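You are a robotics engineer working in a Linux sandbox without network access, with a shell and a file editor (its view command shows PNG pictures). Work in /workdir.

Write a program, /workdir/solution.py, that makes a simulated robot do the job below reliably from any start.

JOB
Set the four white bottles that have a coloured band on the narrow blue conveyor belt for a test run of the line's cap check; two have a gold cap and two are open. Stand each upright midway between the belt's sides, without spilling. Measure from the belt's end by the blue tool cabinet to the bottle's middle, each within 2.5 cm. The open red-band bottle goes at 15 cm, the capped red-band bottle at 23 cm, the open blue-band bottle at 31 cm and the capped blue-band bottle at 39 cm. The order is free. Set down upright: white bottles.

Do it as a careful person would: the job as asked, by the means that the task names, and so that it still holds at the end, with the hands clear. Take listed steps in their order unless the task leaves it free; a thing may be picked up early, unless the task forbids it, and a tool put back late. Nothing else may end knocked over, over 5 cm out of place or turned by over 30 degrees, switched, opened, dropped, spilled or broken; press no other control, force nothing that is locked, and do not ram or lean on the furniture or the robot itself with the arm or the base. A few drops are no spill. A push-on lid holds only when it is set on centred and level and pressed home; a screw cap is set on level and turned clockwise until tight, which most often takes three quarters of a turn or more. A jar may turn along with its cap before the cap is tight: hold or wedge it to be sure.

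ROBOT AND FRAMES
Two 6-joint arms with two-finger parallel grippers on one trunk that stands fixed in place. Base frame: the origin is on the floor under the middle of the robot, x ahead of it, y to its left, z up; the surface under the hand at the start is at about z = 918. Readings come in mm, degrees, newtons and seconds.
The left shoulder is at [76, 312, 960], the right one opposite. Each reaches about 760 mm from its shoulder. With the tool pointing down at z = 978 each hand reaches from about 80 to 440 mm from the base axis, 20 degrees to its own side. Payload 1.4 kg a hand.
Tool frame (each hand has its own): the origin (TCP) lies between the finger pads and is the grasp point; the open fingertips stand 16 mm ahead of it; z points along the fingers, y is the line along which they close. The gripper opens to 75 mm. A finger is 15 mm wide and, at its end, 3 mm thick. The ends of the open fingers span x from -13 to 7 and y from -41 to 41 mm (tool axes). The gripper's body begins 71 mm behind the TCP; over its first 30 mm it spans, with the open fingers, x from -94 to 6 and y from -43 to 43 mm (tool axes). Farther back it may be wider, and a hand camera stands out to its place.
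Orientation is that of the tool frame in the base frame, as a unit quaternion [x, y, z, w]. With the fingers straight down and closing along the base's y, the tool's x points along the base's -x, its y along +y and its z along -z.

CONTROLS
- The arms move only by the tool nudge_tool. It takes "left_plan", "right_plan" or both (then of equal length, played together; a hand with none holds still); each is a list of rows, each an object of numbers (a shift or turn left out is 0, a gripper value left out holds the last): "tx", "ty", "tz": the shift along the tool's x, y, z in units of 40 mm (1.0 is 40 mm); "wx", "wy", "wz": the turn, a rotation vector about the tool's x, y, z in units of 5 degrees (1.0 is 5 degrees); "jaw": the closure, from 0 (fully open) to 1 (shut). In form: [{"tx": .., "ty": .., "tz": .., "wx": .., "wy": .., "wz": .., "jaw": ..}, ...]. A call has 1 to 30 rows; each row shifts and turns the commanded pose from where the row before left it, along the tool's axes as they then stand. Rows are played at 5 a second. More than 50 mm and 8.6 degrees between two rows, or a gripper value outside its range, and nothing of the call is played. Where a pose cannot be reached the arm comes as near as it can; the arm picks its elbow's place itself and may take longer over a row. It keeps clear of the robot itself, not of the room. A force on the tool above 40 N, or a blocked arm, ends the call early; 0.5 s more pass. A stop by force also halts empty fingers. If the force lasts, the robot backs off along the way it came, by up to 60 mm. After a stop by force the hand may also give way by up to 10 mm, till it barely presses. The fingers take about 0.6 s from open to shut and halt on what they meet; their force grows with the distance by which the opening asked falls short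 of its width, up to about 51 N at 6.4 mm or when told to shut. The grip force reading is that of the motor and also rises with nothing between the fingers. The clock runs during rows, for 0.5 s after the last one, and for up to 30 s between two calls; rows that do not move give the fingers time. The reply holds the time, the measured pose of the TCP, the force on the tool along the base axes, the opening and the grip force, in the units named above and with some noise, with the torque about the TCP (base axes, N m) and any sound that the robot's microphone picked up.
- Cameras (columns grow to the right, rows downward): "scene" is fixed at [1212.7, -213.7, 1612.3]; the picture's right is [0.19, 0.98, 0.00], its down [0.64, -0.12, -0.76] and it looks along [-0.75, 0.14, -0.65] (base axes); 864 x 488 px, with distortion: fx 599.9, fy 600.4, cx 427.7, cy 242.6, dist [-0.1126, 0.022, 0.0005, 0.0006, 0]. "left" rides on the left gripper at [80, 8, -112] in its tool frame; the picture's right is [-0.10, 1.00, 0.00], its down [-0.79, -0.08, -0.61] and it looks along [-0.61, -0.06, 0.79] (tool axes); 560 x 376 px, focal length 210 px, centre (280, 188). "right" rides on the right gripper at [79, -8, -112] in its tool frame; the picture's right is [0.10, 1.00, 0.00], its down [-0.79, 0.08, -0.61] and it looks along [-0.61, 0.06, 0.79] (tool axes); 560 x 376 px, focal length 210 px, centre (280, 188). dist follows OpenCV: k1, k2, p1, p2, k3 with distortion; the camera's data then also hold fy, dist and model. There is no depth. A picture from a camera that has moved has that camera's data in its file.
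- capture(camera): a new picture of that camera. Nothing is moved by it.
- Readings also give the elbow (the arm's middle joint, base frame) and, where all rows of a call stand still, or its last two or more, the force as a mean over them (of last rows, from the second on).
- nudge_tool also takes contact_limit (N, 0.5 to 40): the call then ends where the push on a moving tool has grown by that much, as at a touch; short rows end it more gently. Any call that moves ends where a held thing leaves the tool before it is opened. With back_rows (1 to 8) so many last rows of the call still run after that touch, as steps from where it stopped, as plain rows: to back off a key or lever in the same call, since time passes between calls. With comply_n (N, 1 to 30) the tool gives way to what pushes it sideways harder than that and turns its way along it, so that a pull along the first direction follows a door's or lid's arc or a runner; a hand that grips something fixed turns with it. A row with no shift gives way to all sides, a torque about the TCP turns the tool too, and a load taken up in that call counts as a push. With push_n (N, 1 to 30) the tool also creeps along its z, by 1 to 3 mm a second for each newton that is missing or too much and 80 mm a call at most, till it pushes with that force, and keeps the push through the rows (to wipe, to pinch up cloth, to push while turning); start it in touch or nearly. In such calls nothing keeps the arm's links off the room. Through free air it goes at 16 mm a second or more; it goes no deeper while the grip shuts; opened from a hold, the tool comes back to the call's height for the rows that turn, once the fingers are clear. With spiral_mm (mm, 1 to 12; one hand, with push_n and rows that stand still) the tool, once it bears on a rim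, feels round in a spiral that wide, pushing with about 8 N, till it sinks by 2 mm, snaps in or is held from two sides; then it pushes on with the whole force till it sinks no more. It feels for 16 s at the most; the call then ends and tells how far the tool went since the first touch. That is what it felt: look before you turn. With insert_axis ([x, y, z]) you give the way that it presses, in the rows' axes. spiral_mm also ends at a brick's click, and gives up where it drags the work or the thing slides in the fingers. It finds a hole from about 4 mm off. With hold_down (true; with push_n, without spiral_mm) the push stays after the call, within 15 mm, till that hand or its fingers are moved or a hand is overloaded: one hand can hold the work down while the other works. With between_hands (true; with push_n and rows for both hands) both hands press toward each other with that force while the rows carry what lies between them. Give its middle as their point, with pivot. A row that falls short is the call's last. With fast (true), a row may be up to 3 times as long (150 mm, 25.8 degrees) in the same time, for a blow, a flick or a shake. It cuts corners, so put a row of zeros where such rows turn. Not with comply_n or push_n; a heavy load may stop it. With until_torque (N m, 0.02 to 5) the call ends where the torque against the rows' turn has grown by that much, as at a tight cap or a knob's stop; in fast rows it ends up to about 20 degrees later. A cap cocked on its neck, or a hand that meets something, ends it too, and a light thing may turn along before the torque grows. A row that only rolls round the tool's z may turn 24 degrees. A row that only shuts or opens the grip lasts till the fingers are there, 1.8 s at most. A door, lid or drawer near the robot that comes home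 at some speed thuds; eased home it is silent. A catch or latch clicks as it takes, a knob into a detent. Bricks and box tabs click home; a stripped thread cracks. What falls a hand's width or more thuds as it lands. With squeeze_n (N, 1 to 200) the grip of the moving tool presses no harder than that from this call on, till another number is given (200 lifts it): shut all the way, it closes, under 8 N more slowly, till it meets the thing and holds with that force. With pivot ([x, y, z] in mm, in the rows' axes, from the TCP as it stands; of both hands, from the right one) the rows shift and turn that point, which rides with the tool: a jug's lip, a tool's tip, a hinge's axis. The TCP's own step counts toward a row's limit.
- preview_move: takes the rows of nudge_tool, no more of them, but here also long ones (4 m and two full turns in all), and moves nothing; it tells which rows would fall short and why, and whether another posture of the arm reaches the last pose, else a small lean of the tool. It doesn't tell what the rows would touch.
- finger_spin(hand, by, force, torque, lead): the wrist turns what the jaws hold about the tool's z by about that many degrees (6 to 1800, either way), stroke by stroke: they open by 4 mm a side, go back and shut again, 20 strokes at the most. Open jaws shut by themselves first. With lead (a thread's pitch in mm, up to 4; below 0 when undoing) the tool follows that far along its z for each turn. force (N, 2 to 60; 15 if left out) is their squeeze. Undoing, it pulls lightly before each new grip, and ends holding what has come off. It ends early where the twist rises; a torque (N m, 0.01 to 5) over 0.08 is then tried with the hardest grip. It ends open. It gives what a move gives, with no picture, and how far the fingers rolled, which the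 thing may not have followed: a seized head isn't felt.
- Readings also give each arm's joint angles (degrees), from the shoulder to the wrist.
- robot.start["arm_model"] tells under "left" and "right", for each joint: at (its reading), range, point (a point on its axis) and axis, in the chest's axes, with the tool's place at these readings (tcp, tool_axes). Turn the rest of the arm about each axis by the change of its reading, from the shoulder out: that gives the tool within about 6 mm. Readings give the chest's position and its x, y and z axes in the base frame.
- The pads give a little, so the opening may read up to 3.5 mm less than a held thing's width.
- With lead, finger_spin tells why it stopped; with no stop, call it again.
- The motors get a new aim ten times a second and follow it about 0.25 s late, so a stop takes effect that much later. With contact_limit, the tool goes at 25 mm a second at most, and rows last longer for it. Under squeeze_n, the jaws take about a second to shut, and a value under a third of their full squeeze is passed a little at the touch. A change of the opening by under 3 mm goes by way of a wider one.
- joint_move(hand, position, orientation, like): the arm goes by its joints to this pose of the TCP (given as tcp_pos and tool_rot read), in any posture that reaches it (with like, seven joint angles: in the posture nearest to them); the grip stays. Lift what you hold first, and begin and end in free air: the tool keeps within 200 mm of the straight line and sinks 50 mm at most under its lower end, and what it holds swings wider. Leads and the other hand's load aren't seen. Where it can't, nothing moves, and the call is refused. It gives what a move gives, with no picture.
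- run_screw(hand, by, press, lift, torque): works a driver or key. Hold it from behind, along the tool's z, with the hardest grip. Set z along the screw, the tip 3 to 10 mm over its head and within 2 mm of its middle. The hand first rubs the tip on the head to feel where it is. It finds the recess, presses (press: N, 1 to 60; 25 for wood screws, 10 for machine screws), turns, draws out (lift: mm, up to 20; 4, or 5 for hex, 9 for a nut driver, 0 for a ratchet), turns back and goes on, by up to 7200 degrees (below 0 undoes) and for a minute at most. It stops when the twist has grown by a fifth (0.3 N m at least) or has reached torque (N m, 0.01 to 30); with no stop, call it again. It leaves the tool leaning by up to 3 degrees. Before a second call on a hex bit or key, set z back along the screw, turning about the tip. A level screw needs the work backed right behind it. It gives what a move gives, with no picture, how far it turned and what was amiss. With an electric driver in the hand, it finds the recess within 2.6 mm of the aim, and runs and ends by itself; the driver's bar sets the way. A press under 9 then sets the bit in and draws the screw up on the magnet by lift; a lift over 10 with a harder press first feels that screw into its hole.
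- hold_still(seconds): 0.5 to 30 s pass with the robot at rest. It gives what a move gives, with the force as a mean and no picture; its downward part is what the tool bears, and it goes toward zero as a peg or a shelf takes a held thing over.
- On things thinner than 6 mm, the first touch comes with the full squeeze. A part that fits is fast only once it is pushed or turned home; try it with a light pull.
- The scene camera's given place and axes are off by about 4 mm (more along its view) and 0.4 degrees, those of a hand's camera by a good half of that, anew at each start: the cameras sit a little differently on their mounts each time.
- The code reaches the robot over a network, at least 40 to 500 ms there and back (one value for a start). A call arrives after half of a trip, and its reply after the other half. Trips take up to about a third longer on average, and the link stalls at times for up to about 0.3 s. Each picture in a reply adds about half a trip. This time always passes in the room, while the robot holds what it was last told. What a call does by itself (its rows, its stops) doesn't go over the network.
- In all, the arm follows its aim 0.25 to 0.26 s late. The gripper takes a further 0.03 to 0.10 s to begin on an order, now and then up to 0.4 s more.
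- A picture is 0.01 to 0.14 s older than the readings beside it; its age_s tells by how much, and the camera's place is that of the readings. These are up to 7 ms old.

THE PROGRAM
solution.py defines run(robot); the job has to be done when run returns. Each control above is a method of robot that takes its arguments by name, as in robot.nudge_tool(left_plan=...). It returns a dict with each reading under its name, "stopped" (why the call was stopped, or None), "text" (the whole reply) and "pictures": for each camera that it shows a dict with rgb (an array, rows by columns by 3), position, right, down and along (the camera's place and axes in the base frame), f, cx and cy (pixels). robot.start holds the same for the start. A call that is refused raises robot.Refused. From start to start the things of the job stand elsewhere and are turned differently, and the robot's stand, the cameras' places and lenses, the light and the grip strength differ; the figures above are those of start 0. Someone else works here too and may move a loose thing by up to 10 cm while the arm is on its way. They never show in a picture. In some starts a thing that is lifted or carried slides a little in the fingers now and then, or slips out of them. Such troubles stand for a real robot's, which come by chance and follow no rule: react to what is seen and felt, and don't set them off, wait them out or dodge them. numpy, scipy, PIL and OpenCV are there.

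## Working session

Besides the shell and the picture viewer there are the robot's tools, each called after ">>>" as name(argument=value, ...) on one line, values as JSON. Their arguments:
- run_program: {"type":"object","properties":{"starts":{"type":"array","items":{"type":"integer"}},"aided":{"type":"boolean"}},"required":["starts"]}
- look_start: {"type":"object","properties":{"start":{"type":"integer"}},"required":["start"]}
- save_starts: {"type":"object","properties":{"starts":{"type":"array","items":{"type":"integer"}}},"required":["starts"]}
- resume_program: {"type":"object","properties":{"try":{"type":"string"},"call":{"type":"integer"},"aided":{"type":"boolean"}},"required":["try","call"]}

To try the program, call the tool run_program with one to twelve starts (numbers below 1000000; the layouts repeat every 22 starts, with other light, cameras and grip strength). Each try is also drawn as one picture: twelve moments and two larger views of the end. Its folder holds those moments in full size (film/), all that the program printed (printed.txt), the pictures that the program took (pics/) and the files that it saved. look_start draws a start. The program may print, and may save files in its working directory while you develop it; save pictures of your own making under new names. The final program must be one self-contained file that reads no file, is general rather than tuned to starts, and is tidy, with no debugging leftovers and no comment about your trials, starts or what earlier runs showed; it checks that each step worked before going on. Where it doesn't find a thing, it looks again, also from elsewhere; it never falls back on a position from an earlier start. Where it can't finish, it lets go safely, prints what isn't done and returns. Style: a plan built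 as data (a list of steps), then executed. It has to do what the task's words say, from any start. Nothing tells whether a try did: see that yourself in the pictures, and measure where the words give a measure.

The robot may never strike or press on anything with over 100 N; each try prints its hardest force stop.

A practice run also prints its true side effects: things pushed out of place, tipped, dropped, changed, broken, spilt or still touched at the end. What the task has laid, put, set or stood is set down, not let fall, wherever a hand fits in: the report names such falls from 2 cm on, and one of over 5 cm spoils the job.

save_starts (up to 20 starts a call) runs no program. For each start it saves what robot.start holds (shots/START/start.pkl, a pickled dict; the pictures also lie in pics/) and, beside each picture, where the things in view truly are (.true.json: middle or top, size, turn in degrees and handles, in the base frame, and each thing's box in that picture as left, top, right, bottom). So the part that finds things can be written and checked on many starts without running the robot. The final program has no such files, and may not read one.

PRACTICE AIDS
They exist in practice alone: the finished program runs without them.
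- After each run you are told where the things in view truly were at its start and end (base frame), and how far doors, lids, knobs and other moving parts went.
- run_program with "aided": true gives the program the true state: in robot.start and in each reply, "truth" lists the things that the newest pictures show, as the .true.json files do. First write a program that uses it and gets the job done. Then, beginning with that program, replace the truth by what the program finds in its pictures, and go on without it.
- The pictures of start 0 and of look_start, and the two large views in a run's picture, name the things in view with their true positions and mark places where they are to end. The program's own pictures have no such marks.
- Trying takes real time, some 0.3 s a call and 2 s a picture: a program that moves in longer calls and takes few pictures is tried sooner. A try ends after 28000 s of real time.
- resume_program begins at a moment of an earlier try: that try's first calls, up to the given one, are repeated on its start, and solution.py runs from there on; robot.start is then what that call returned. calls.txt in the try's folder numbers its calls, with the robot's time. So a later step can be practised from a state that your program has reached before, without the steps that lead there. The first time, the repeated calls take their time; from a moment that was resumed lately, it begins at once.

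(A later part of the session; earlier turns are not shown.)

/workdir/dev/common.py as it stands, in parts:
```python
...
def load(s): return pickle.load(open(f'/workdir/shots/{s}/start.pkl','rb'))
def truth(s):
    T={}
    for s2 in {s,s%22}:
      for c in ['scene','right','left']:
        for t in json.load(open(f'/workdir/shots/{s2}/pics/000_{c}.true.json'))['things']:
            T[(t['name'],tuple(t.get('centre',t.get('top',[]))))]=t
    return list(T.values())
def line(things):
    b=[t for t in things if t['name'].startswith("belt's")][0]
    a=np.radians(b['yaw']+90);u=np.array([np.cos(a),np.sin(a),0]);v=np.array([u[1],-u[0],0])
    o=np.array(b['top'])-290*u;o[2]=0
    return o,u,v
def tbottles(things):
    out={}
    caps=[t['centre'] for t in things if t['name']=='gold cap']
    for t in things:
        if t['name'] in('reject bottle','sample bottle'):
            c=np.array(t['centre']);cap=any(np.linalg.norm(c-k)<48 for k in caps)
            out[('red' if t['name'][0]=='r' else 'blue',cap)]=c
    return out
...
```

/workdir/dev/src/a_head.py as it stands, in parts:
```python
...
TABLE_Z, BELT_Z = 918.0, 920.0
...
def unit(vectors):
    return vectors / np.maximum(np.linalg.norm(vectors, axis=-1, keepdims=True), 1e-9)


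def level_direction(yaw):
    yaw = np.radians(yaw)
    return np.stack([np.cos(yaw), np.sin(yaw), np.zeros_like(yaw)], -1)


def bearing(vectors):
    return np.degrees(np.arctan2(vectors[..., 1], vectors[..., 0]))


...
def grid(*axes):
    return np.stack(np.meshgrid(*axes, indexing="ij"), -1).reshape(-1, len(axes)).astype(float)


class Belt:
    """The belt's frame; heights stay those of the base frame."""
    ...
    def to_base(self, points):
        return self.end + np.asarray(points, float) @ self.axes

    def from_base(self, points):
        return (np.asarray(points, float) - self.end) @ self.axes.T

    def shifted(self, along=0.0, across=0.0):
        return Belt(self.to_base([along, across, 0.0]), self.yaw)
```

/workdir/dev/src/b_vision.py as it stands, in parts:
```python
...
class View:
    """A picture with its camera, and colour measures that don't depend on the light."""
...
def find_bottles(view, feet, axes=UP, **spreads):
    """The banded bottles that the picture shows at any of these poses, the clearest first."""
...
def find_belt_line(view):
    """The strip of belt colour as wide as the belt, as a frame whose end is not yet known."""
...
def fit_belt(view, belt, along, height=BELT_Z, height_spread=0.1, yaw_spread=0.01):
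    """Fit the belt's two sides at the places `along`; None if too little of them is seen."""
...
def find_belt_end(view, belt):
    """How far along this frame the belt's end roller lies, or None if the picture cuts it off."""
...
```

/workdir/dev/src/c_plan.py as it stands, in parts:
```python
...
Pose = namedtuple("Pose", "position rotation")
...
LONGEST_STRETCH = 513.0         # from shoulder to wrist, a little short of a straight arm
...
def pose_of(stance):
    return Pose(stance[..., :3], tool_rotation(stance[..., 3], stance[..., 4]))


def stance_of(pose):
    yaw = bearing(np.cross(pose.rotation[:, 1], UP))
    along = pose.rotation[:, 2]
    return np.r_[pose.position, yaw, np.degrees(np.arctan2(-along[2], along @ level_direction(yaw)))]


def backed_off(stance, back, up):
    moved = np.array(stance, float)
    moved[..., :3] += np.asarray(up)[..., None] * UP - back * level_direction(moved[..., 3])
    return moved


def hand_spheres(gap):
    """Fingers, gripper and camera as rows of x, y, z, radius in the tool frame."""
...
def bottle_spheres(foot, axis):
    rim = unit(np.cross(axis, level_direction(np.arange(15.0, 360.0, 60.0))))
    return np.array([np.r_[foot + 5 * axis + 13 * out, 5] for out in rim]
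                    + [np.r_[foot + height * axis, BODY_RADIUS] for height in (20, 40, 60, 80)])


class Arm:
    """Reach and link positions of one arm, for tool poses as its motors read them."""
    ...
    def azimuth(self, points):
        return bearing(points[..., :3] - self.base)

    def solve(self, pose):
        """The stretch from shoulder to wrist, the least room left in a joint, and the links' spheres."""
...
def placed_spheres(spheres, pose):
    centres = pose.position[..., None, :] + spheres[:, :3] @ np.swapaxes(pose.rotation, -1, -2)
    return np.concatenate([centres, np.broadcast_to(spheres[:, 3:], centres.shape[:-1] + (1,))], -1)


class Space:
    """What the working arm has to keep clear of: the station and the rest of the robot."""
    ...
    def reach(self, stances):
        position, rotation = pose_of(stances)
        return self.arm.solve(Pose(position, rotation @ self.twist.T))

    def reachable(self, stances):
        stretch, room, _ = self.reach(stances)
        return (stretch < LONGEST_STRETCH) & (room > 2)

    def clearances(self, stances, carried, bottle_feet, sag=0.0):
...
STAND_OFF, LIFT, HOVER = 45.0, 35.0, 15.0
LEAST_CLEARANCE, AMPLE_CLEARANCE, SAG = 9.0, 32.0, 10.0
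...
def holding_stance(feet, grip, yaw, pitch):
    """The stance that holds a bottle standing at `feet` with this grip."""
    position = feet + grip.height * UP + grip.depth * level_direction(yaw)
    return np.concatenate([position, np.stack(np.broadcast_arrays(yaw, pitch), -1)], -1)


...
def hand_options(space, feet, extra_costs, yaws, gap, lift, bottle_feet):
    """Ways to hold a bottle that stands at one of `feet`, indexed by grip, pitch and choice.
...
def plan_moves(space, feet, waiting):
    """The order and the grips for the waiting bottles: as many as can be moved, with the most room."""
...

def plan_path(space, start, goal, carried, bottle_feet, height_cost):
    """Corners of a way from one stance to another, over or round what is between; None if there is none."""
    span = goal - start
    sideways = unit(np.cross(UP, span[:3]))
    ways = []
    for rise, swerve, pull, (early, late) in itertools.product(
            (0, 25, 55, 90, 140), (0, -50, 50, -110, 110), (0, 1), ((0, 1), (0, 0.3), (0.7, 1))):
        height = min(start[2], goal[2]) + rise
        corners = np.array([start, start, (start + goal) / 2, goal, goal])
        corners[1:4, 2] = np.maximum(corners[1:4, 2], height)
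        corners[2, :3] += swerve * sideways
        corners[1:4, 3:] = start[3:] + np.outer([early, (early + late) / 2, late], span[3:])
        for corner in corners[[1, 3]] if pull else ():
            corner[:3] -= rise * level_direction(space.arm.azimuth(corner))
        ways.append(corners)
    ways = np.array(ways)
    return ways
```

View /workdir/start0/pics/000_scene.png

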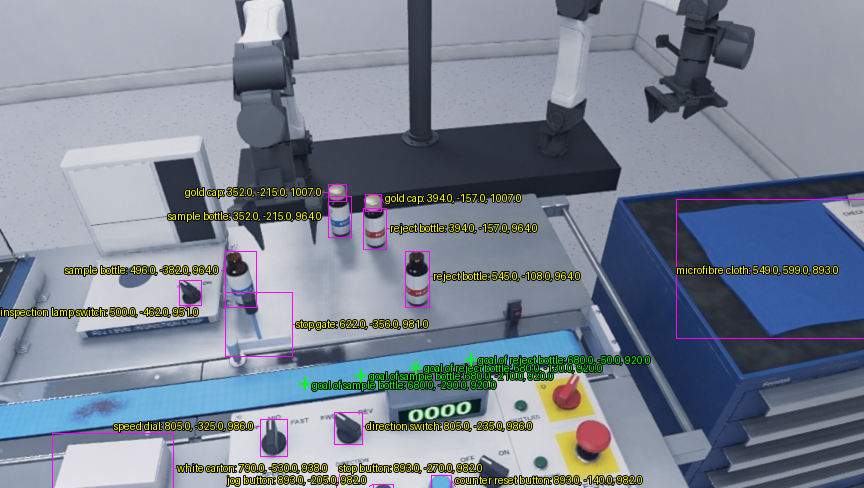

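```bash
cd /workdir && ls runs/* runs/005_start12/pics && cat dev/p2.py && cat dev/t3.py && cat runs/005_start12/printed.txt | head -40
```

```text
runs/002_start1:
pics

runs/004_start0:
calls.txt
film
film.png
log.pkl
pics
printed.txt
solution.py

runs/005_start12:
calls.txt
film
film.png
log.pkl
pics
printed.txt
solution.py

runs/005_start12/pics:
000_left.json
000_left.png
000_right.json
000_right.png
000_scene.json
000_scene.png
003_right.json
003_right.png
006_right.json
006_right.png
008_right.json
008_right.png
010_right.json
010_right.png
013_right.json
013_right.png
015_right.json
015_right.png
018_right.json
018_right.png
020_right.json
020_right.png
022_right.json
022_right.png
025_right.json
025_right.png
027_right.json
027_right.png
029_right.json
029_right.png
031_right.json
031_right.png
034_right.json
034_right.png
036_right.json
036_right.png
038_right.json
038_right.png
040_right.json
040_right.png
042_right.json
042_right.png
045_right.json
045_right.png
047_right.json
047_right.png
049_right.json
049_right.png
051_right.json
051_right.png
053_right.json
053_right.png
056_right.json
056_right.png
058_right.json
058_right.png
060_right.json
060_right.png
062_right.json
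062_right.png
065_right.json
065_right.png
067_right.json
067_right.png
069_right.json
069_right.png
071_right.json
071_right.png
074_right.json
074_right.png
076_right.json
076_right.png
079_right.json
079_right.png
081_right.json
081_right.png
083_right.json
083_right.png
086_right.json
086_right.png
088_right.json
088_right.png
090_right.json
090_right.png
092_right.json
092_right.png
095_right.json
095_right.png
097_right.json
097_right.png
099_right.json
099_right.png
101_right.json
101_right.png
103_right.json
103_right.png
106_right.json
106_right.png
108_right.json
108_right.png
110_right.json
110_right.png
112_right.json
112_right.png
114_right.json
114_right.png
117_right.json
117_right.png
119_right.json
119_right.png
121_right.json
121_right.png
123_right.json
123_right.png
126_right.json
126_right.png
128_right.json
128_right.png
130_right.json
130_right.png
132_right.json
132_right.png
135_right.json
135_right.png
137_right.json
137_right.png
def run(robot):
    a=P(robot,'right')
    def az(p): return np.degrees(np.arctan2(p[1]+300,p[0]-60))
    def hold(t):
        a.note('hold',robot.hold_still(seconds=t))
    try:
        caps=[t['centre'] for t in robot.start['truth'] if t['name']=='gold cap']
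        b=np.array(min(caps,key=lambda c:c[0]));b[2]=972
        a.go('up',a.p+[-30,0,70],a.R)
        yaw=az(b);R=frame(yaw,32)
        d=np.array([np.cos(np.radians(yaw)),np.sin(np.radians(yaw)),0])
        a.go('over',b-45*d+[0,0,130],R);a.cap('right')
        a.go('pre2',b-45*d+[0,0,20],R);a.cap('right')
        a.go('at',b+[0,0,4],R,step=10);a.cap('right')
        a.go('shut',a.p,R,jaw=1.0,rest=2,squeeze_n=30);a.cap('right')
        a.go('lift',a.p+[0,0,140],R);a.cap('right');hold(1);a.cap('right')
        for y,st in[(-130,25),(-210,10)]:
            g=np.array([680,y,972.]);R=frame(az(g),32)
            a.go('hi',g+[-60,0,120],R,step=st);a.cap('right');hold(1);a.cap('right')
            a.go('overg',g+[0,0,50],R,step=st);a.cap('right');hold(1);a.cap('right');hold(1);a.cap('right')
            for k in range(5):
                a.go('dn',a.p+[0,0,-6],R,step=3);a.cap('right')
            for dd in([4,0,0],[4,0,0],[-4,0,0],[-4,0,0],[0,4,0],[0,4,0],[0,-4,0],[0,-4,0]):
                a.go('lat',a.p+dd,R,step=4,rest=1);a.cap('right')
            for k in range(8):
                a.go('dn',a.p+[0,0,-5],R,step=2.5,rest=2);a.cap('right')
            a.go('up',a.p+[0,0,60],R,step=10);a.cap('right')
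    finally: a.save()
import sys,time;sys.path.insert(0,'/workdir/dev')
from common import *
from manh import manh
exec(open('/workdir/dev/src/a_head.py').read()+open('/workdir/dev/src/b_vision.py').read())
np.set_printoptions(precision=1)
fb=fit_bottle
def fit_bottle(view,c,foot,axis=UP,**k):
    g=fb(view,c,foot,axis,**k);print('   ',c,b.from_base(foot),band_scores(view,foot,axis)[c].round(2),round(g.quality,2));return g
for s in [2]:
    d=load(s);T=truth(s);o,u,v=line(T);view=View(d['pictures']['scene']);b=Belt(o,bearing(u));print(s)
    find_bottles(view,b.to_base(grid(np.arange(-60,600,3),np.arange(-30,410,3),[TABLE_Z])))
fit_bottle=fb
for run in ['004_start0','005_start12']:
    L=pickle.load(open(f'runs/{run}/log.pkl','rb'));o,u,v=line(L[0][2]['truth']);b=Belt(o,bearing(u));n=0
    for tag,cmd,rep in L[1:]:
        if 't' in rep: last=(tag,rep);continue
        if 'right' not in rep['pictures']: continue
        n+=1
        if last[0] in('dn','lat','hold') and n%5: continue
        tcp=np.array(last[1]['right_tcp_pos']);p=rep['pictures']['right'];view=View(p);view.rotate(manh(p)[0],tcp)
        bs=[t for t in rep['truth'] if 'reject bottle' in t['name']]
        t=min(bs,key=lambda t:np.linalg.norm(t['centre']-tcp));foot=np.array(t['centre'])-[0,0,46.3]
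        S=find_bottles(view,foot+grid(np.arange(-15,16,3),np.arange(-15,16,3),np.arange(-12,13,3)),height_spread=8,tilt_spread=5)
        uu=b.from_base(tcp)[0];bb,z,sup=fit_belt(view,b,np.arange(max(uu-150,0),uu+150,6.),height_spread=8,yaw_spread=.5)
        print(last[0],'belt v %.1f z %.1f yaw %.1f'%(b.from_base(bb.to_base([uu,0,0]))[1],z-920,bb.yaw-b.yaw),sup,[(g.foot+46.3*g.axis-t['centre'],np.degrees(g.axis[:2]),t['tilt'],round(g.quality,2),round(g.gold,1)) for g in S if g.colour=='red'])
up t 1.5 cmd [ 466.  -298.1 1105.3] err [ 0.   1.2 -3.3] rot [-0.   0.5  0.1] F [-1.7, -0.9, -2.9] gap 75.1 0.1 None []
over t 3.9 cmd [ 277.4 -195.5 1102. ] err [-1.7 -1.5  3.5] rot [-0.2  0.1  0.5] F [1.4, -1.5, 2.6] gap 75.1 0.0 None []
pre2 t 5.7 cmd [ 277.4 -195.5  992. ] err [ 0.9 -0.5  0.5] rot [-0.   0.3 -0. ] F [0.5, 1.3, 2.7] gap 75.1 0.0 None []
at t 7.4 cmd [ 318. -176.  976.] err [-0.6 -0.6  2.2] rot [ 0.   0.1 -0.3] F [-1.9, 1.0, 1.7] gap 75.1 0.1 None []
shut t 10.4 cmd [ 318. -176.  976.] err [-0.1  0.   1.5] rot [ 0.   0.1 -0. ] F [-0.6, -0.2, 1.0] gap 34.6 26.0 None []
lift t 12.4 cmd [ 318. -176. 1116.] err [-3.  -2.9 -7.6] rot [-0.5  1.3 -0.1] F [-1.4, 0.0, -5.2] gap 34.6 25.7 None []
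hold t 14.2 cmd [ 318. -176. 1116.] err [-2.7 -2.4 -8.1] rot [-0.7  1.5 -0.1] F [-0.8, -0.2, -3.4] gap 34.6 25.3 None []
hi t 17.5 cmd [ 620. -130. 1092.] err [-5.5  2.  -5.3] rot [-0.6  1.4  0.6] F [-11.1, -3.4, -8.3] gap 34.2 31.2 None []
hold t 19.3 cmd [ 620. -130. 1092.] err [-5.4  2.  -5.1] rot [-0.6  1.3  0.6] F [-6.4, -2.4, -3.9] gap 34.2 31.8 None []
overg t 20.9 cmd [ 680. -130. 1022.] err [ -7.7  -0.9 -10.2] rot [-0.5  2.5 -0.2] F [-9.7, -2.2, -3.9] gap 34.2 31.6 None []
hold t 22.6 cmd [ 680. -130. 1022.] err [ -7.7  -1.  -10.1] rot [-0.5  2.5 -0.2] F [-6.9, -1.7, -3.1] gap 34.2 31.3 None []
hold t 24.6 cmd [ 680. -130. 1022.] err [ -7.6  -1.  -10. ] rot [-0.5  2.5 -0.2] F [-7.7, -1.4, -2.6] gap 34.2 31.3 None []
dn t 25.8 cmd [ 680. -130. 1016.] err [-4.7 -0.3 -3.8] rot [-0.2  1.5 -0.2] F [2.2, 1.6, 1.6] gap 34.2 31.1 None []
dn t 27.0 cmd [ 680. -130. 1010.] err [-5.7 -0.5 -8.5] rot [-0.4  2.1 -0.2] F [3.3, 1.9, 1.2] gap 34.2 31.1 None []
dn t 28.1 cmd [ 680. -130. 1004.] err [-4.8 -0.6 -7.3] rot [-0.4  2.  -0.2] F [2.8, 0.3, 1.1] gap 34.2 30.6 None []
dn t 29.3 cmd [ 680. -130.  998.] err [-4.9 -0.7 -9.4] rot [-0.4  2.1 -0.2] F [3.0, 0.7, 0.3] gap 34.2 30.8 None []
dn t 30.5 cmd [ 680. -130.  992.] err [-4.2 -0.2 -7.4] rot [-0.4  2.1 -0.2] F [4.3, 0.8, 0.9] gap 34.2 31.1 None []
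lat t 31.7 cmd [ 684. -130.  992.] err [-6.6 -0.3 -6.1] rot [-0.4  1.7 -0.2] F [-8.0, -1.8, -2.9] gap 34.2 31.3 None []
lat t 32.9 cmd [ 688. -130.  992.] err [-4.7  1.1 -5.5] rot [-0.1  1.3 -0. ] F [-7.1, -1.3, -2.8] gap 34.2 30.9 None []
lat t 34.0 cmd [ 684. -130.  992.] err [-1.6  0.8 -8. ] rot [-0.2  1.5 -0.1] F [14.0, 4.2, 3.3] gap 34.2 31.2 None []
lat t 35.2 cmd [ 680. -130.  992.] err [ 0.7  1.  -8.7] rot [-0.1  1.  -0.1] F [8.2, 2.0, 1.1] gap 34.2 31.1 None []
lat t 36.4 cmd [ 680. -126.  992.] err [ 0.2 -1.  -8.6] rot [-0.1  1.1  0.1] F [3.2, 0.9, -0.9] gap 34.2 31.5 None []
lat t 37.6 cmd [ 680. -122.  992.] err [-0.4 -3.2 -8.7] rot [-0.3  1.  -0.1] F [-2.2, -1.4, -2.4] gap 34.2 31.7 None []
lat t 38.7 cmd [ 680. -126.  992.] err [ 0.  -0.5 -8.7] rot [-0.3  1.  -0.1] F [2.2, 0.9, -0.7] gap 34.2 31.0 None []
lat t 39.9 cmd [ 680. -130.  992.] err [ 0.4  1.5 -8.6] rot [-0.3  1.1 -0.2] F [6.5, 2.9, 1.1] gap 34.2 31.3 None []
dn t 41.5 cmd [ 680. -130.  987.] err [-0.1  1.3 -3.9] rot [-0.   0.6 -0. ] F [6.5, 2.4, 1.4] gap 34.2 30.9 None []
dn t 43.1 cmd [ 680. -130.  982.] err [1.3 1.7 0.6] rot [ 0.1 -0.  -0.2] F [6.4, 1.4, 2.8] gap 34.2 31.3 None []
dn t 44.6 cmd [ 680. -130.  977.] err [2.2 1.8 5.4] rot [ 0.4 -0.7  0.1] F [5.5, 2.0, 2.6] gap 34.2 31.6 None []
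dn t 46.2 cmd [ 680. -130.  972.] err [ 3.4  2.1 10.2] rot [ 0.6 -1.5  0. ] F [6.8, 2.2, 2.9] gap 34.2 31.1 None []
dn t 47.8 cmd [ 680. -130.  967.] err [ 4.1  2.4 14.8] rot [ 0.7 -1.9  0. ] F [5.4, 1.4, 4.0] gap 34.2 31.7 None []
dn t 49.4 cmd [ 680. -130.  962.] err [ 4.8  2.6 19.8] rot [ 0.9 -2.5 -0. ] F [4.4, 1.8, 3.7] gap 34.2 31.3 None []
dn t 51.0 cmd [ 680. -130.  957.] err [ 6.7  3.6 24.2] rot [ 1.1 -3.4  0. ] F [4.7, 1.3, 3.7] gap 34.2 30.9 None []
dn t 52.5 cmd [ 680. -130.  952.] err [ 8.5  3.9 28.7] rot [ 1.4 -4.  -0. ] F [4.1, 1.7, 4.1] gap 34.2 31.4 None []
up t 54.5 cmd [ 680. -130. 1012.] err [-3.5  0.3 -2.9] rot [-0.1  1.1 -0. ] F [-9.1, -1.8, -3.2] gap 34.2 31.4 None []
hi t 57.9 cmd [ 620. -210. 1092.] err [  1.6   1.3 -12.5] rot [-0.3  1.9  0.6] F [7.9, 1.8, 2.5] gap 34.2 31.5 None []
hold t 59.6 cmd [ 620. -210. 1092.] err [  1.5   1.2 -12.8] rot [-0.4  2.   0.4] F [4.1, 1.9, 1.0] gap 34.2 31.7 None []
overg t 62.4 cmd [ 680. -210. 1022.] err [-8.6  0.3 -8.7] rot [-0.3  2.5 -0.3] F [-10.4, -1.2, -4.1] gap 34.2 30.9 None []
hold t 64.2 cmd [ 680. -210. 1022.] err [-8.6  0.2 -8.5] rot [-0.3  2.5 -0.3] F [-7.3, -0.5, -3.4] gap 34.2 31.1 None []
hold t 66.0 cmd [ 680. -210. 1022.] err [-8.5  0.2 -8.4] rot [-0.3  2.5 -0.3] F [-8.5, -0.7, -4.0] gap 34.2 31.3 None []
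dn t 67.2 cmd [ 680. -210. 1016.] err [-5.1  0.6 -1.2] rot [-0.2  1.4 -0.3] F [1.1, 2.1, 1.7] gap 34.2 31.6 None []
```

```bash
cd /workdir && cat > dev/test_scene.py <<'EOF'
import sys,time;sys.path.insert(0,'/workdir/dev')
from common import *
exec(open('/workdir/dev/src/a_head.py').read()+open('/workdir/dev/src/b_vision.py').read())
np.set_printoptions(precision=0)
import os
starts=[int(a) for a in sys.argv[1:]] or sorted(int(s) for s in os.listdir('/workdir/shots'))
for s in starts:
    d=load(s);T=truth(s);o,u,v=line(T);tb=tbottles(T);t0=time.time()
    view=View(d['pictures']['scene']);b=find_belt_line(view)
    if b is None: print(s,'NO BELT');continue
    e=find_belt_end(view,b)
    b=b.shifted(e if e is not None else b.from_base(o)[0])
    f=fit_belt(view,b,np.arange(0,900,8.),yaw_spread=1)
    if f is None: print(s,'NOFIT');continue
    b=f.belt
    e2=find_belt_end(view,b)
    if e2 is not None: b=b.shifted(e2)
    S=find_bottles(view,b.to_base(grid(np.arange(-60,600,3),np.arange(-30,410,3),[TABLE_Z])))
    out=[]
    for g in S:
        k=min(tb,key=lambda k:np.linalg.norm(tb[k][:2]-g.foot[:2]));err=g.foot-tb[k]
        ok=k[0]==g.colour and k[1]==(g.gold>.5) and np.linalg.norm(err[:2])<30
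        rel=b.from_base(g.foot)[:2]-[(tb[k]-o)@u,(tb[k]-o)@v]
        out.append(f"{'' if ok else 'BAD'}{rel}q{g.quality:.1f}g{g.gold:.1f}")
    print(s,'end',None if e2 is None else round((b.end-o)@u),'v',round((b.to_base([270,0,0])-o)@v),'yaw %.1f'%(b.yaw-bearing(u)+360*(b.yaw-bearing(u)<-180)),int(f.both_sides),'|',len(S),*out,'%.1fs'%(time.time()-t0))
EOF
python dev/test_scene.py
```

```text
0 end -3 v -4 yaw -0.3 1 | 4 [0. 2.]q1.0g0.0 [0. 3.]q1.0g1.0 [1. 3.]q0.9g1.0 [1. 2.]q0.7g0.0 0.6s
1 end 4 v 1 yaw 0.1 1 | 4 [-1. -2.]q1.0g0.0 [-1. -1.]q0.9g1.0 [-1. -2.]q0.9g0.0 [-1. -2.]q0.9g1.0 0.4s
2 end 1 v 5 yaw 0.3 1 | 4 [6. 3.]q0.9g0.0 [1. 3.]q0.9g0.0 [4. 4.]q0.9g1.0 [3. 5.]q0.8g1.0 0.4s
3 end 1 v 1 yaw -0.1 1 | 3 [-1. -1.]q0.7g0.0 [-1. -1.]q0.7g0.0 [-0. -1.]q0.6g1.0 0.3s
4 end -11 v -4 yaw -0.0 1 | 4 [ 3. -0.]q1.0g0.0 [ 3. -1.]q1.0g1.0 [3. 0.]q1.0g0.0 [ 3. -0.]q0.8g1.0 0.3s
5 end -5 v -2 yaw 0.0 1 | 4 [8. 1.]q1.0g0.0 [6. 2.]q0.9g1.0 [5. 1.]q0.9g0.0 [6. 1.]q0.9g1.0 0.3s
6 end -2 v -4 yaw 0.0 1 | 4 [2. 0.]q1.0g0.0 [ 2. -0.]q1.0g1.0 [ 2. -1.]q1.0g1.0 [2. 0.]q1.0g0.0 0.3s
7 end -3 v 5 yaw -0.2 1 | 4 [-2. -1.]q1.0g0.0 [ 0. -1.]q0.9g0.0 [ 0. -1.]q0.9g1.0 [-0. -1.]q0.9g1.0 0.4s
8 end -5 v 6 yaw 0.0 1 | 3 [ 2. -3.]q0.9g0.0 [ 4. -4.]q0.9g1.0 [ 5. -3.]q0.8g0.0 0.3s
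9 end -8 v -1 yaw 0.3 1 | 4 [ 2. -2.]q1.0g1.0 [ 1. -2.]q1.0g1.0 [ 0. -2.]q1.0g0.0 [ 3. -2.]q0.9g0.0 0.3s
10 end 1 v 1 yaw 0.5 1 | 4 [-4. -1.]q0.9g0.0 [-3. -3.]q0.9g1.0 [-2. -2.]q0.9g0.0 [-5. -3.]q0.9g1.0 0.3s
11 end 13 v 2 yaw 0.1 1 | 4 [ 0. -0.]q1.0g0.0 [-1.  0.]q1.0g1.0 [-2.  0.]q1.0g0.0 [-1.  0.]q1.0g1.0 0.3s
12 end 2 v -4 yaw 0.6 1 | 5 [-0.  2.]q1.0g1.0 [0. 2.]q1.0g0.0 [1. 2.]q1.0g1.0 [1. 1.]q0.9g0.0 BAD[ 2. 52.]q0.5g0.0 0.4s
13 end -11 v -1 yaw 0.1 1 | 4 [5. 2.]q1.0g0.0 [7. 3.]q1.0g1.0 [7. 3.]q1.0g1.0 [9. 2.]q1.0g0.0 0.4s
14 end -13 v 1 yaw -0.3 1 | 4 [-4. -3.]q1.0g1.0 [-3. -3.]q0.9g1.0 [-7. -3.]q0.9g0.0 [-1. -1.]q0.9g0.0 0.3s
15 end -8 v -5 yaw 0.2 1 | 4 [-2. -1.]q0.9g1.0 [-2. -1.]q0.9g1.0 [-0.  1.]q0.9g0.0 [-3. -1.]q0.9g0.0 0.3s
16 end 1 v -16 yaw 0.5 1 | 4 [-5. -5.]q0.9g1.0 [-5. -1.]q0.9g0.0 [-2. -4.]q0.9g1.0 [ 0. -1.]q0.9g0.0 0.3s
17 end -3 v -2 yaw -0.0 1 | 4 [ 5. -1.]q1.0g1.0 [ 5. -1.]q0.9g1.0 [ 5. -0.]q0.8g0.0 [ 5. -1.]q0.7g0.0 0.3s
18 end -39 v -1 yaw -0.0 1 | 4 BAD[5. 5.]q1.0g1.0 [11.  5.]q1.0g1.0 BAD[3. 3.]q1.0g0.0 [14.  2.]q1.0g0.0 0.4s
19 end -4 v 1 yaw 0.3 1 | 4 [6. 3.]q1.0g1.0 [6. 2.]q1.0g0.0 [6. 3.]q0.9g1.0 [5. 3.]q0.9g0.0 0.3s
20 end -4 v -2 yaw 0.0 1 | 4 [ 0. -1.]q1.0g0.0 [ 2. -2.]q0.9g1.0 [ 3. -2.]q0.9g1.0 [ 4. -1.]q0.8g0.0 0.3s
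21 end -8 v 1 yaw -0.1 1 | 4 [-1. -1.]q0.9g0.0 [-1. -1.]q0.9g1.0 [-1. -1.]q0.7g1.0 [-2. -1.]q0.6g0.0 0.3s
22 end -11 v -12 yaw 0.0 1 | 4 [-0. -1.]q1.0g0.0 [ 2. -1.]q0.9g0.0 [ 1. -2.]q0.9g1.0 [-0. -3.]q0.7g1.0 0.3s
23 end -12 v -9 yaw 0.3 1 | 4 [ 5. -0.]q1.0g1.0 [ 5. -0.]q1.0g1.0 [ 6. -0.]q1.0g0.0 [ 3. -0.]q1.0g0.0 0.4s
24 end None v -5 yaw -0.1 1 | 4 [-10.   1.]q1.0g0.0 [-10.   1.]q0.9g1.0 [-10.   1.]q0.9g0.0 [-10.   1.]q0.9g1.0 0.3s
25 end -3 v 2 yaw -0.1 1 | 4 [ 1. -0.]q0.9g1.0 [ 1. -0.]q0.9g1.0 [ 0. -0.]q0.9g0.0 [ 1. -0.]q0.9g0.0 0.3s
26 end -11 v -1 yaw -0.2 1 | 4 [2. 4.]q1.0g0.0 [3. 6.]q1.0g1.0 [4. 4.]q1.0g0.0 [4. 5.]q0.9g1.0 0.3s
27 end -5 v -1 yaw 0.2 1 | 4 [4. 2.]q1.0g1.0 [5. 1.]q1.0g0.0 [4. 3.]q1.0g1.0 [3. 1.]q0.9g0.0 0.3s
28 end 6 v 10 yaw 0.1 1 | 4 [5. 2.]q1.0g0.0 [3. 2.]q0.9g0.0 [5. 2.]q0.9g1.0 [4. 2.]q0.8g1.0 0.3s
29 end None v -1 yaw -0.3 1 | 4 [-12.  -4.]q1.0g1.0 [-14.  -2.]q1.0g0.0 [-12.  -3.]q1.0g1.0 [-10.  -2.]q0.9g0.0 0.3s
30 end -4 v 5 yaw 0.1 1 | 3 [4. 2.]q1.0g0.0 [4. 2.]q1.0g1.0 [4. 1.]q1.0g0.0 0.3s
31 end -5 v 4 yaw -0.4 1 | 4 [5. 1.]q1.0g0.0 [4. 1.]q0.9g1.0 [4. 2.]q0.9g1.0 [4. 1.]q0.9g0.0 0.3s
32 end -4 v 3 yaw 0.1 1 | 4 [-1. -1.]q0.9g1.0 [-1. -0.]q0.9g0.0 [-1. -1.]q0.9g1.0 [-0. -0.]q0.9g0.0 0.3s
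33 end 13 v 0 yaw 0.1 1 | 4 [ 1. -3.]q1.0g0.0 [-3. -3.]q1.0g1.0 [-4. -2.]q1.0g0.0 [-2. -3.]q1.0g1.0 0.4s
34 end -2 v 0 yaw 0.1 1 | 4 [3. 0.]q1.0g0.0 [ 3. -0.]q0.9g1.0 [3. 0.]q0.9g0.0 [3. 0.]q0.9g1.0 0.3s
35 end None v -12 yaw 0.1 1 | 4 [-4.  2.]q0.9g0.0 [-5.  2.]q0.9g1.0 [-3.  1.]q0.9g0.0 [-4.  1.]q0.8g1.0 0.3s
36 end -1 v 1 yaw 0.1 1 | 4 [-3. -2.]q0.9g1.0 [-3. -2.]q0.9g1.0 [-2. -2.]q0.9g0.0 [-4. -2.]q0.9g0.0 0.4s
37 end 1 v -2 yaw -0.2 1 | 4 [3. 2.]q0.9g1.0 [5. 2.]q0.9g0.0 [3. 1.]q0.9g0.0 [4. 2.]q0.6g1.0 0.4s
38 end -1 v -4 yaw 0.0 1 | 4 [2. 0.]q1.0g0.0 [ 2. -2.]q0.9g1.0 [ 3. -1.]q0.9g1.0 [ 3. -0.]q0.9g0.0 0.4s
39 end -1 v -2 yaw 0.3 1 | 4 [ 3. -0.]q0.9g1.0 [ 3. -1.]q0.9g0.0 [ 3. -0.]q0.9g1.0 [ 2. -0.]q0.9g0.0 0.3s
```

```bash
cd /workdir && python - <<'EOF'
s=open('dev/src/c_plan.py').read()
i=s.index('def plan_path(')
s=s[:i]+'''def possible_ways(arm, start, goal):
    """Ways from one stance to another as five corners each: up, across with a swerve, down."""
    span = goal - start
    sideways = unit(np.cross(UP, span[:3]))
    ways = []
    for rise, swerve, share, pull, (early, late) in itertools.product(
            (0, 20, 45, 75, 105, 140), (0, -35, 35, -75, 75, -125, 125), (0.25, 0.6), (0, 1),
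            ((0, 1), (0, 0.3), (0.7, 1))):
        corners = np.array([start, start, start + share * span, goal, goal])
        corners[1:4, 2] = np.maximum(corners[1:4, 2], min(start[2], goal[2]) + rise)
        corners[2, :3] += swerve * sideways
        corners[1:4, 3:] = start[3:] + np.outer([early, early + share * (late - early), late], span[3:])
        for end, corner in ((start, corners[1]), (goal, corners[3])):   # the arm reaches less far higher up
            corner[:3] -= pull * (corner[2] - end[2]) * level_direction(arm.azimuth(end))
        ways.append(corners)
    return np.unique(ways, axis=0)


def plan_path(space, start, goal, carried, bottle_feet, height_cost):
    """The corners of the best clear way from one stance to another; None if there is none."""
    ways = possible_ways(space.arm, start, goal)
    legs = np.diff(ways, axis=1)
    lengths = np.linalg.norm(legs * [1, 1, 1, 2, 2], axis=-1)
    effort = lengths.sum(1) + height_cost * ways[..., 2].max(1)
    least = np.minimum(space.clearances(np.array([start, goal]), carried, bottle_feet, SAG).min(0) - 1,
                       LEAST_CLEARANCE)
    stretch, room, _ = space.reach(start)
    best_cost, best = np.inf, None
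    for batch in np.array_split(np.argsort(effort), 16):
        if effort[batch[0]] >= best_cost:
            break
        stances = ways[batch, :-1, None] + np.linspace(1 / 14, 1, 14)[:, None] * legs[batch, :, None]
        clearances = space.clearances(stances, carried, bottle_feet, SAG)
        usable = (clearances >= least).all(-1) & space.reachable(stances, stretch + 1, room - 1)
        crowding = (np.maximum(AMPLE_CLEARANCE - clearances, 0) ** 2).sum(-1).mean(-1) * lengths[batch] / 100
        costs = np.where(usable.all((1, 2)), effort[batch] + crowding.sum(1), np.inf)
        if costs.min() < best_cost:
            best_cost, best = costs.min(), ways[batch[costs.argmin()]]
    return best
'''
s=s.replace('''    def reachable(self, stances):
        stretch, room, _ = self.reach(stances)
        return (stretch < LONGEST_STRETCH) & (room > 2)
''','''    def reachable(self, stances, allowed_stretch=0.0, allowed_room=np.inf):
        stretch, room, _ = self.reach(stances)
        return (stretch < max(LONGEST_STRETCH, allowed_stretch)) & (room > min(2, allowed_room))
''')
open('dev/src/c_plan.py','w').write(s)
EOF
cat > dev/test_plan.py <<'EOF'
import sys,time;sys.path.insert(0,'/workdir/dev')
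from common import *
exec(''.join(open(f'/workdir/dev/src/{n}.py').read() for n in('a_head','b_vision','c_plan')))
np.set_printoptions(precision=0)
def setup(s,twist=np.eye(3)):
    d=load(s);T=truth(s);o,u,v=line(T);tb=tbottles(T);belt=Belt(o,bearing(u))
    arms={h:Arm(d,h) for h in('left','right')}
    side=min(arms,key=lambda h:np.linalg.norm(arms[h].base-belt.to_base([270,0,920])))
    other='left' if side=='right' else 'right'
    P=lambda h:Pose(np.array(d[h+'_tcp_pos']),Rotation.from_quat(d[h+'_tool_rot']).as_matrix())
    osph=np.vstack([placed_spheres(hand_spheres(75),P(other)),arms[other].solve(P(other))[2]])
    feet={Kind(*k):np.array([c[0],c[1],918.]) for k,c in tb.items()}
    return d,belt,side,Space(belt,arms[side],twist,osph),feet,stance_of(P(side))
if __name__=='__main__':
  for s in [int(a) for a in sys.argv[1:]] or range(22):
    d,belt,side,sp,feet,st=setup(s);t0=time.time()
    moves=plan_moves(sp,feet,list(feet));t1=time.time()-t0
    print(s,side,'start',st,'base',belt.from_base(sp.arm.base)[:2],len(feet),len(moves),'%.1fs'%t1)
    for m in moves:
        others=[f for k,f in feet.items() if k!=m.kind]
        a=backed_off(m.pick,0,LIFT);b=backed_off(m.place,0,HOVER)
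        pos,R=pose_of(m.pick);car=np.vstack([hand_spheres(35),bottle_spheres(R.T@(feet[m.kind]-pos),R.T@UP)])
        t0=time.time();w=plan_path(sp,a,b,car,others,3);t1=time.time()-t0
        print('   ',m.kind.colour[0]+'oc'[m.kind.capped],belt.from_base(feet[m.kind])[:2],'grip',m.grip[:2],'pitch',m.pick[4],'yaw',round(m.pick[3]-sp.arm.azimuth(m.pick)),round(m.place[3]-sp.arm.azimuth(m.place)),'aim',round(m.spot[0]-GOALS[m.kind]),'stretch',round(float(sp.reach(m.place)[0])),'clr',sp.clearances(m.pick,hand_spheres(75),others).min().round(),sp.clearances(m.place,hand_spheres(60),others).min().round(),'carry',None if w is None else round(w[:,2].max()-m.pick[2]),'%.1fs'%t1)
        feet[m.kind]=belt.to_base(m.spot)
EOF
python dev/test_plan.py
```

```text
0 right start [ 496. -297. 1034.    1.   62.] base [400. 620.] 4 0 2.9s
1 right start [ 496. -297. 1034.    1.   62.] base [400. 620.] 4 0 1.8s
2 right start [ 498. -298. 1038.    0.   61.] base [350. 620.] 4 0 3.1s
3 right start [ 171. -535. 1037.   -1.   90.] base [300. 620.] 4 0 2.3s
4 left start [ 306.  298. 1032.   -0.   90.] base [200. 620.] 4 0 2.0s
5 right start [ 237. -463. 1035.   -0.   90.] base [420. 576.] 4 0 3.0s
6 right start [ 497. -298. 1038.    1.   61.] base [520. 575.] 4 0 1.7s
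7 right start [ 496. -298. 1036.    0.   61.] base [350. 620.] 4 0 1.7s
8 left start [ 306.  300. 1033.   -1.   90.] base [400. 620.] 4 0 1.7s
9 right start [ 497. -300. 1037.    0.   61.] base [400. 620.] 4 0 2.1s
10 right start [ 497. -302. 1038.    0.   61.] base [350. 620.] 4 0 2.0s
11 left start [ 306.  302. 1033.    0.   90.] base [200. 620.] 4 0 2.2s
12 right start [ 496. -298. 1035.    0.   61.] base [300. 620.] 4 0 1.9s
13 left start [ 239.  461. 1034.    0.   90.] base [ 81. 575.] 4 0 2.1s
14 right start [ 494. -302. 1035.   -0.   62.] base [400. 620.] 4 0 1.9s
15 right start [ 497. -302. 1035.   -0.   61.] base [350. 620.] 4 0 3.5s
16 right start [ 496. -303. 1034.   -0.   62.] base [400. 620.] 4 0 2.4s
17 right start [ 496. -303. 1036.   -0.   61.] base [300. 620.] 4 0 3.0s
18 left start [ 306.  301. 1033.   -0.   90.] base [400. 620.] 4 0 1.9s
19 right start [ 238. -461. 1034.   -0.   90.] base [450. 670.] 4 0 1.6s
20 right start [ 499. -299. 1036.    0.   61.] base [400. 620.] 4 0 2.1s
21 right start [ 497. -301. 1038.    0.   61.] base [300. 620.] 4 0 1.9s
```

```bash
cd /workdir && cat > dev/t4.py <<'EOF'
import sys;sys.path.insert(0,'/workdir/dev')
from test_plan import *
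d,belt,side,sp,feet,st=setup(0)
print(sp.arm.base, sp.reach(st)[:2])
k=list(feet)[0];f=feet[k]
s=holding_stance(f,GRIPS[0],sp.arm.azimuth(f),np.array(40.))
print(k,f,s,sp.reach(s)[:2],sp.clearances(s,hand_spheres(75),[]))
o=hand_options(sp,[f],[0],PICK_YAWS,75,LIFT,[])
print(np.isfinite(o[1]).sum(),o[2].max())
g=belt.to_base([310,0,920])
o=hand_options(sp,[g],[0],PLACE_YAWS,60,HOVER,[])
print(np.isfinite(o[1]).sum(),o[2].max())
S=placed_spheres(hand_spheres(75),pose_of(s));print(S[S[:,2].argsort()[:5]])
print(sp.reach(s)[2]); print(sp.fixtures[-2:])
EOF
python dev/t4.py
```

```text
[  60. -300.  960.] (np.float64(458.44001935889355), np.float64(26.256389913520238))
Kind(colour='blue', capped=False) [ 496. -382.  918.] [ 499. -383.  968.  -11.   40.] (np.float64(334.5580221784214), np.float64(62.00437157190696)) [12.]
994 12.008056640625
534 1.0400733947753906
[[ 500. -422.  957.    4.]
 [ 514. -346.  957.    4.]
 [ 522. -348.  967.    4.]
 [ 507. -423.  967.    4.]
 [ 483. -423.  971.    4.]]
[[  88. -305. 1039.   32.]
 [  92. -306. 1076.   32.]
 [  95. -306. 1112.   32.]
 [  99. -307. 1149.   32.]
 [ 103. -308. 1186.   32.]
 [ 107. -309. 1223.   42.]
 [ 154. -318. 1259.   32.]
 [ 193. -325. 1239.   32.]
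 [ 231. -332. 1218.   32.]
 [ 269. -339. 1197.   32.]
 [ 308. -346. 1177.   32.]
 [ 346. -354. 1156.   40.]
 [ 374. -359. 1132.   38.]]
[(np.float64(99.99999999999996), np.float64(680.0), 0, 0, 45, 2000), (np.float64(399.79999999999995), np.float64(620.1), 0, 0, 55, np.float64(995.0))]
```

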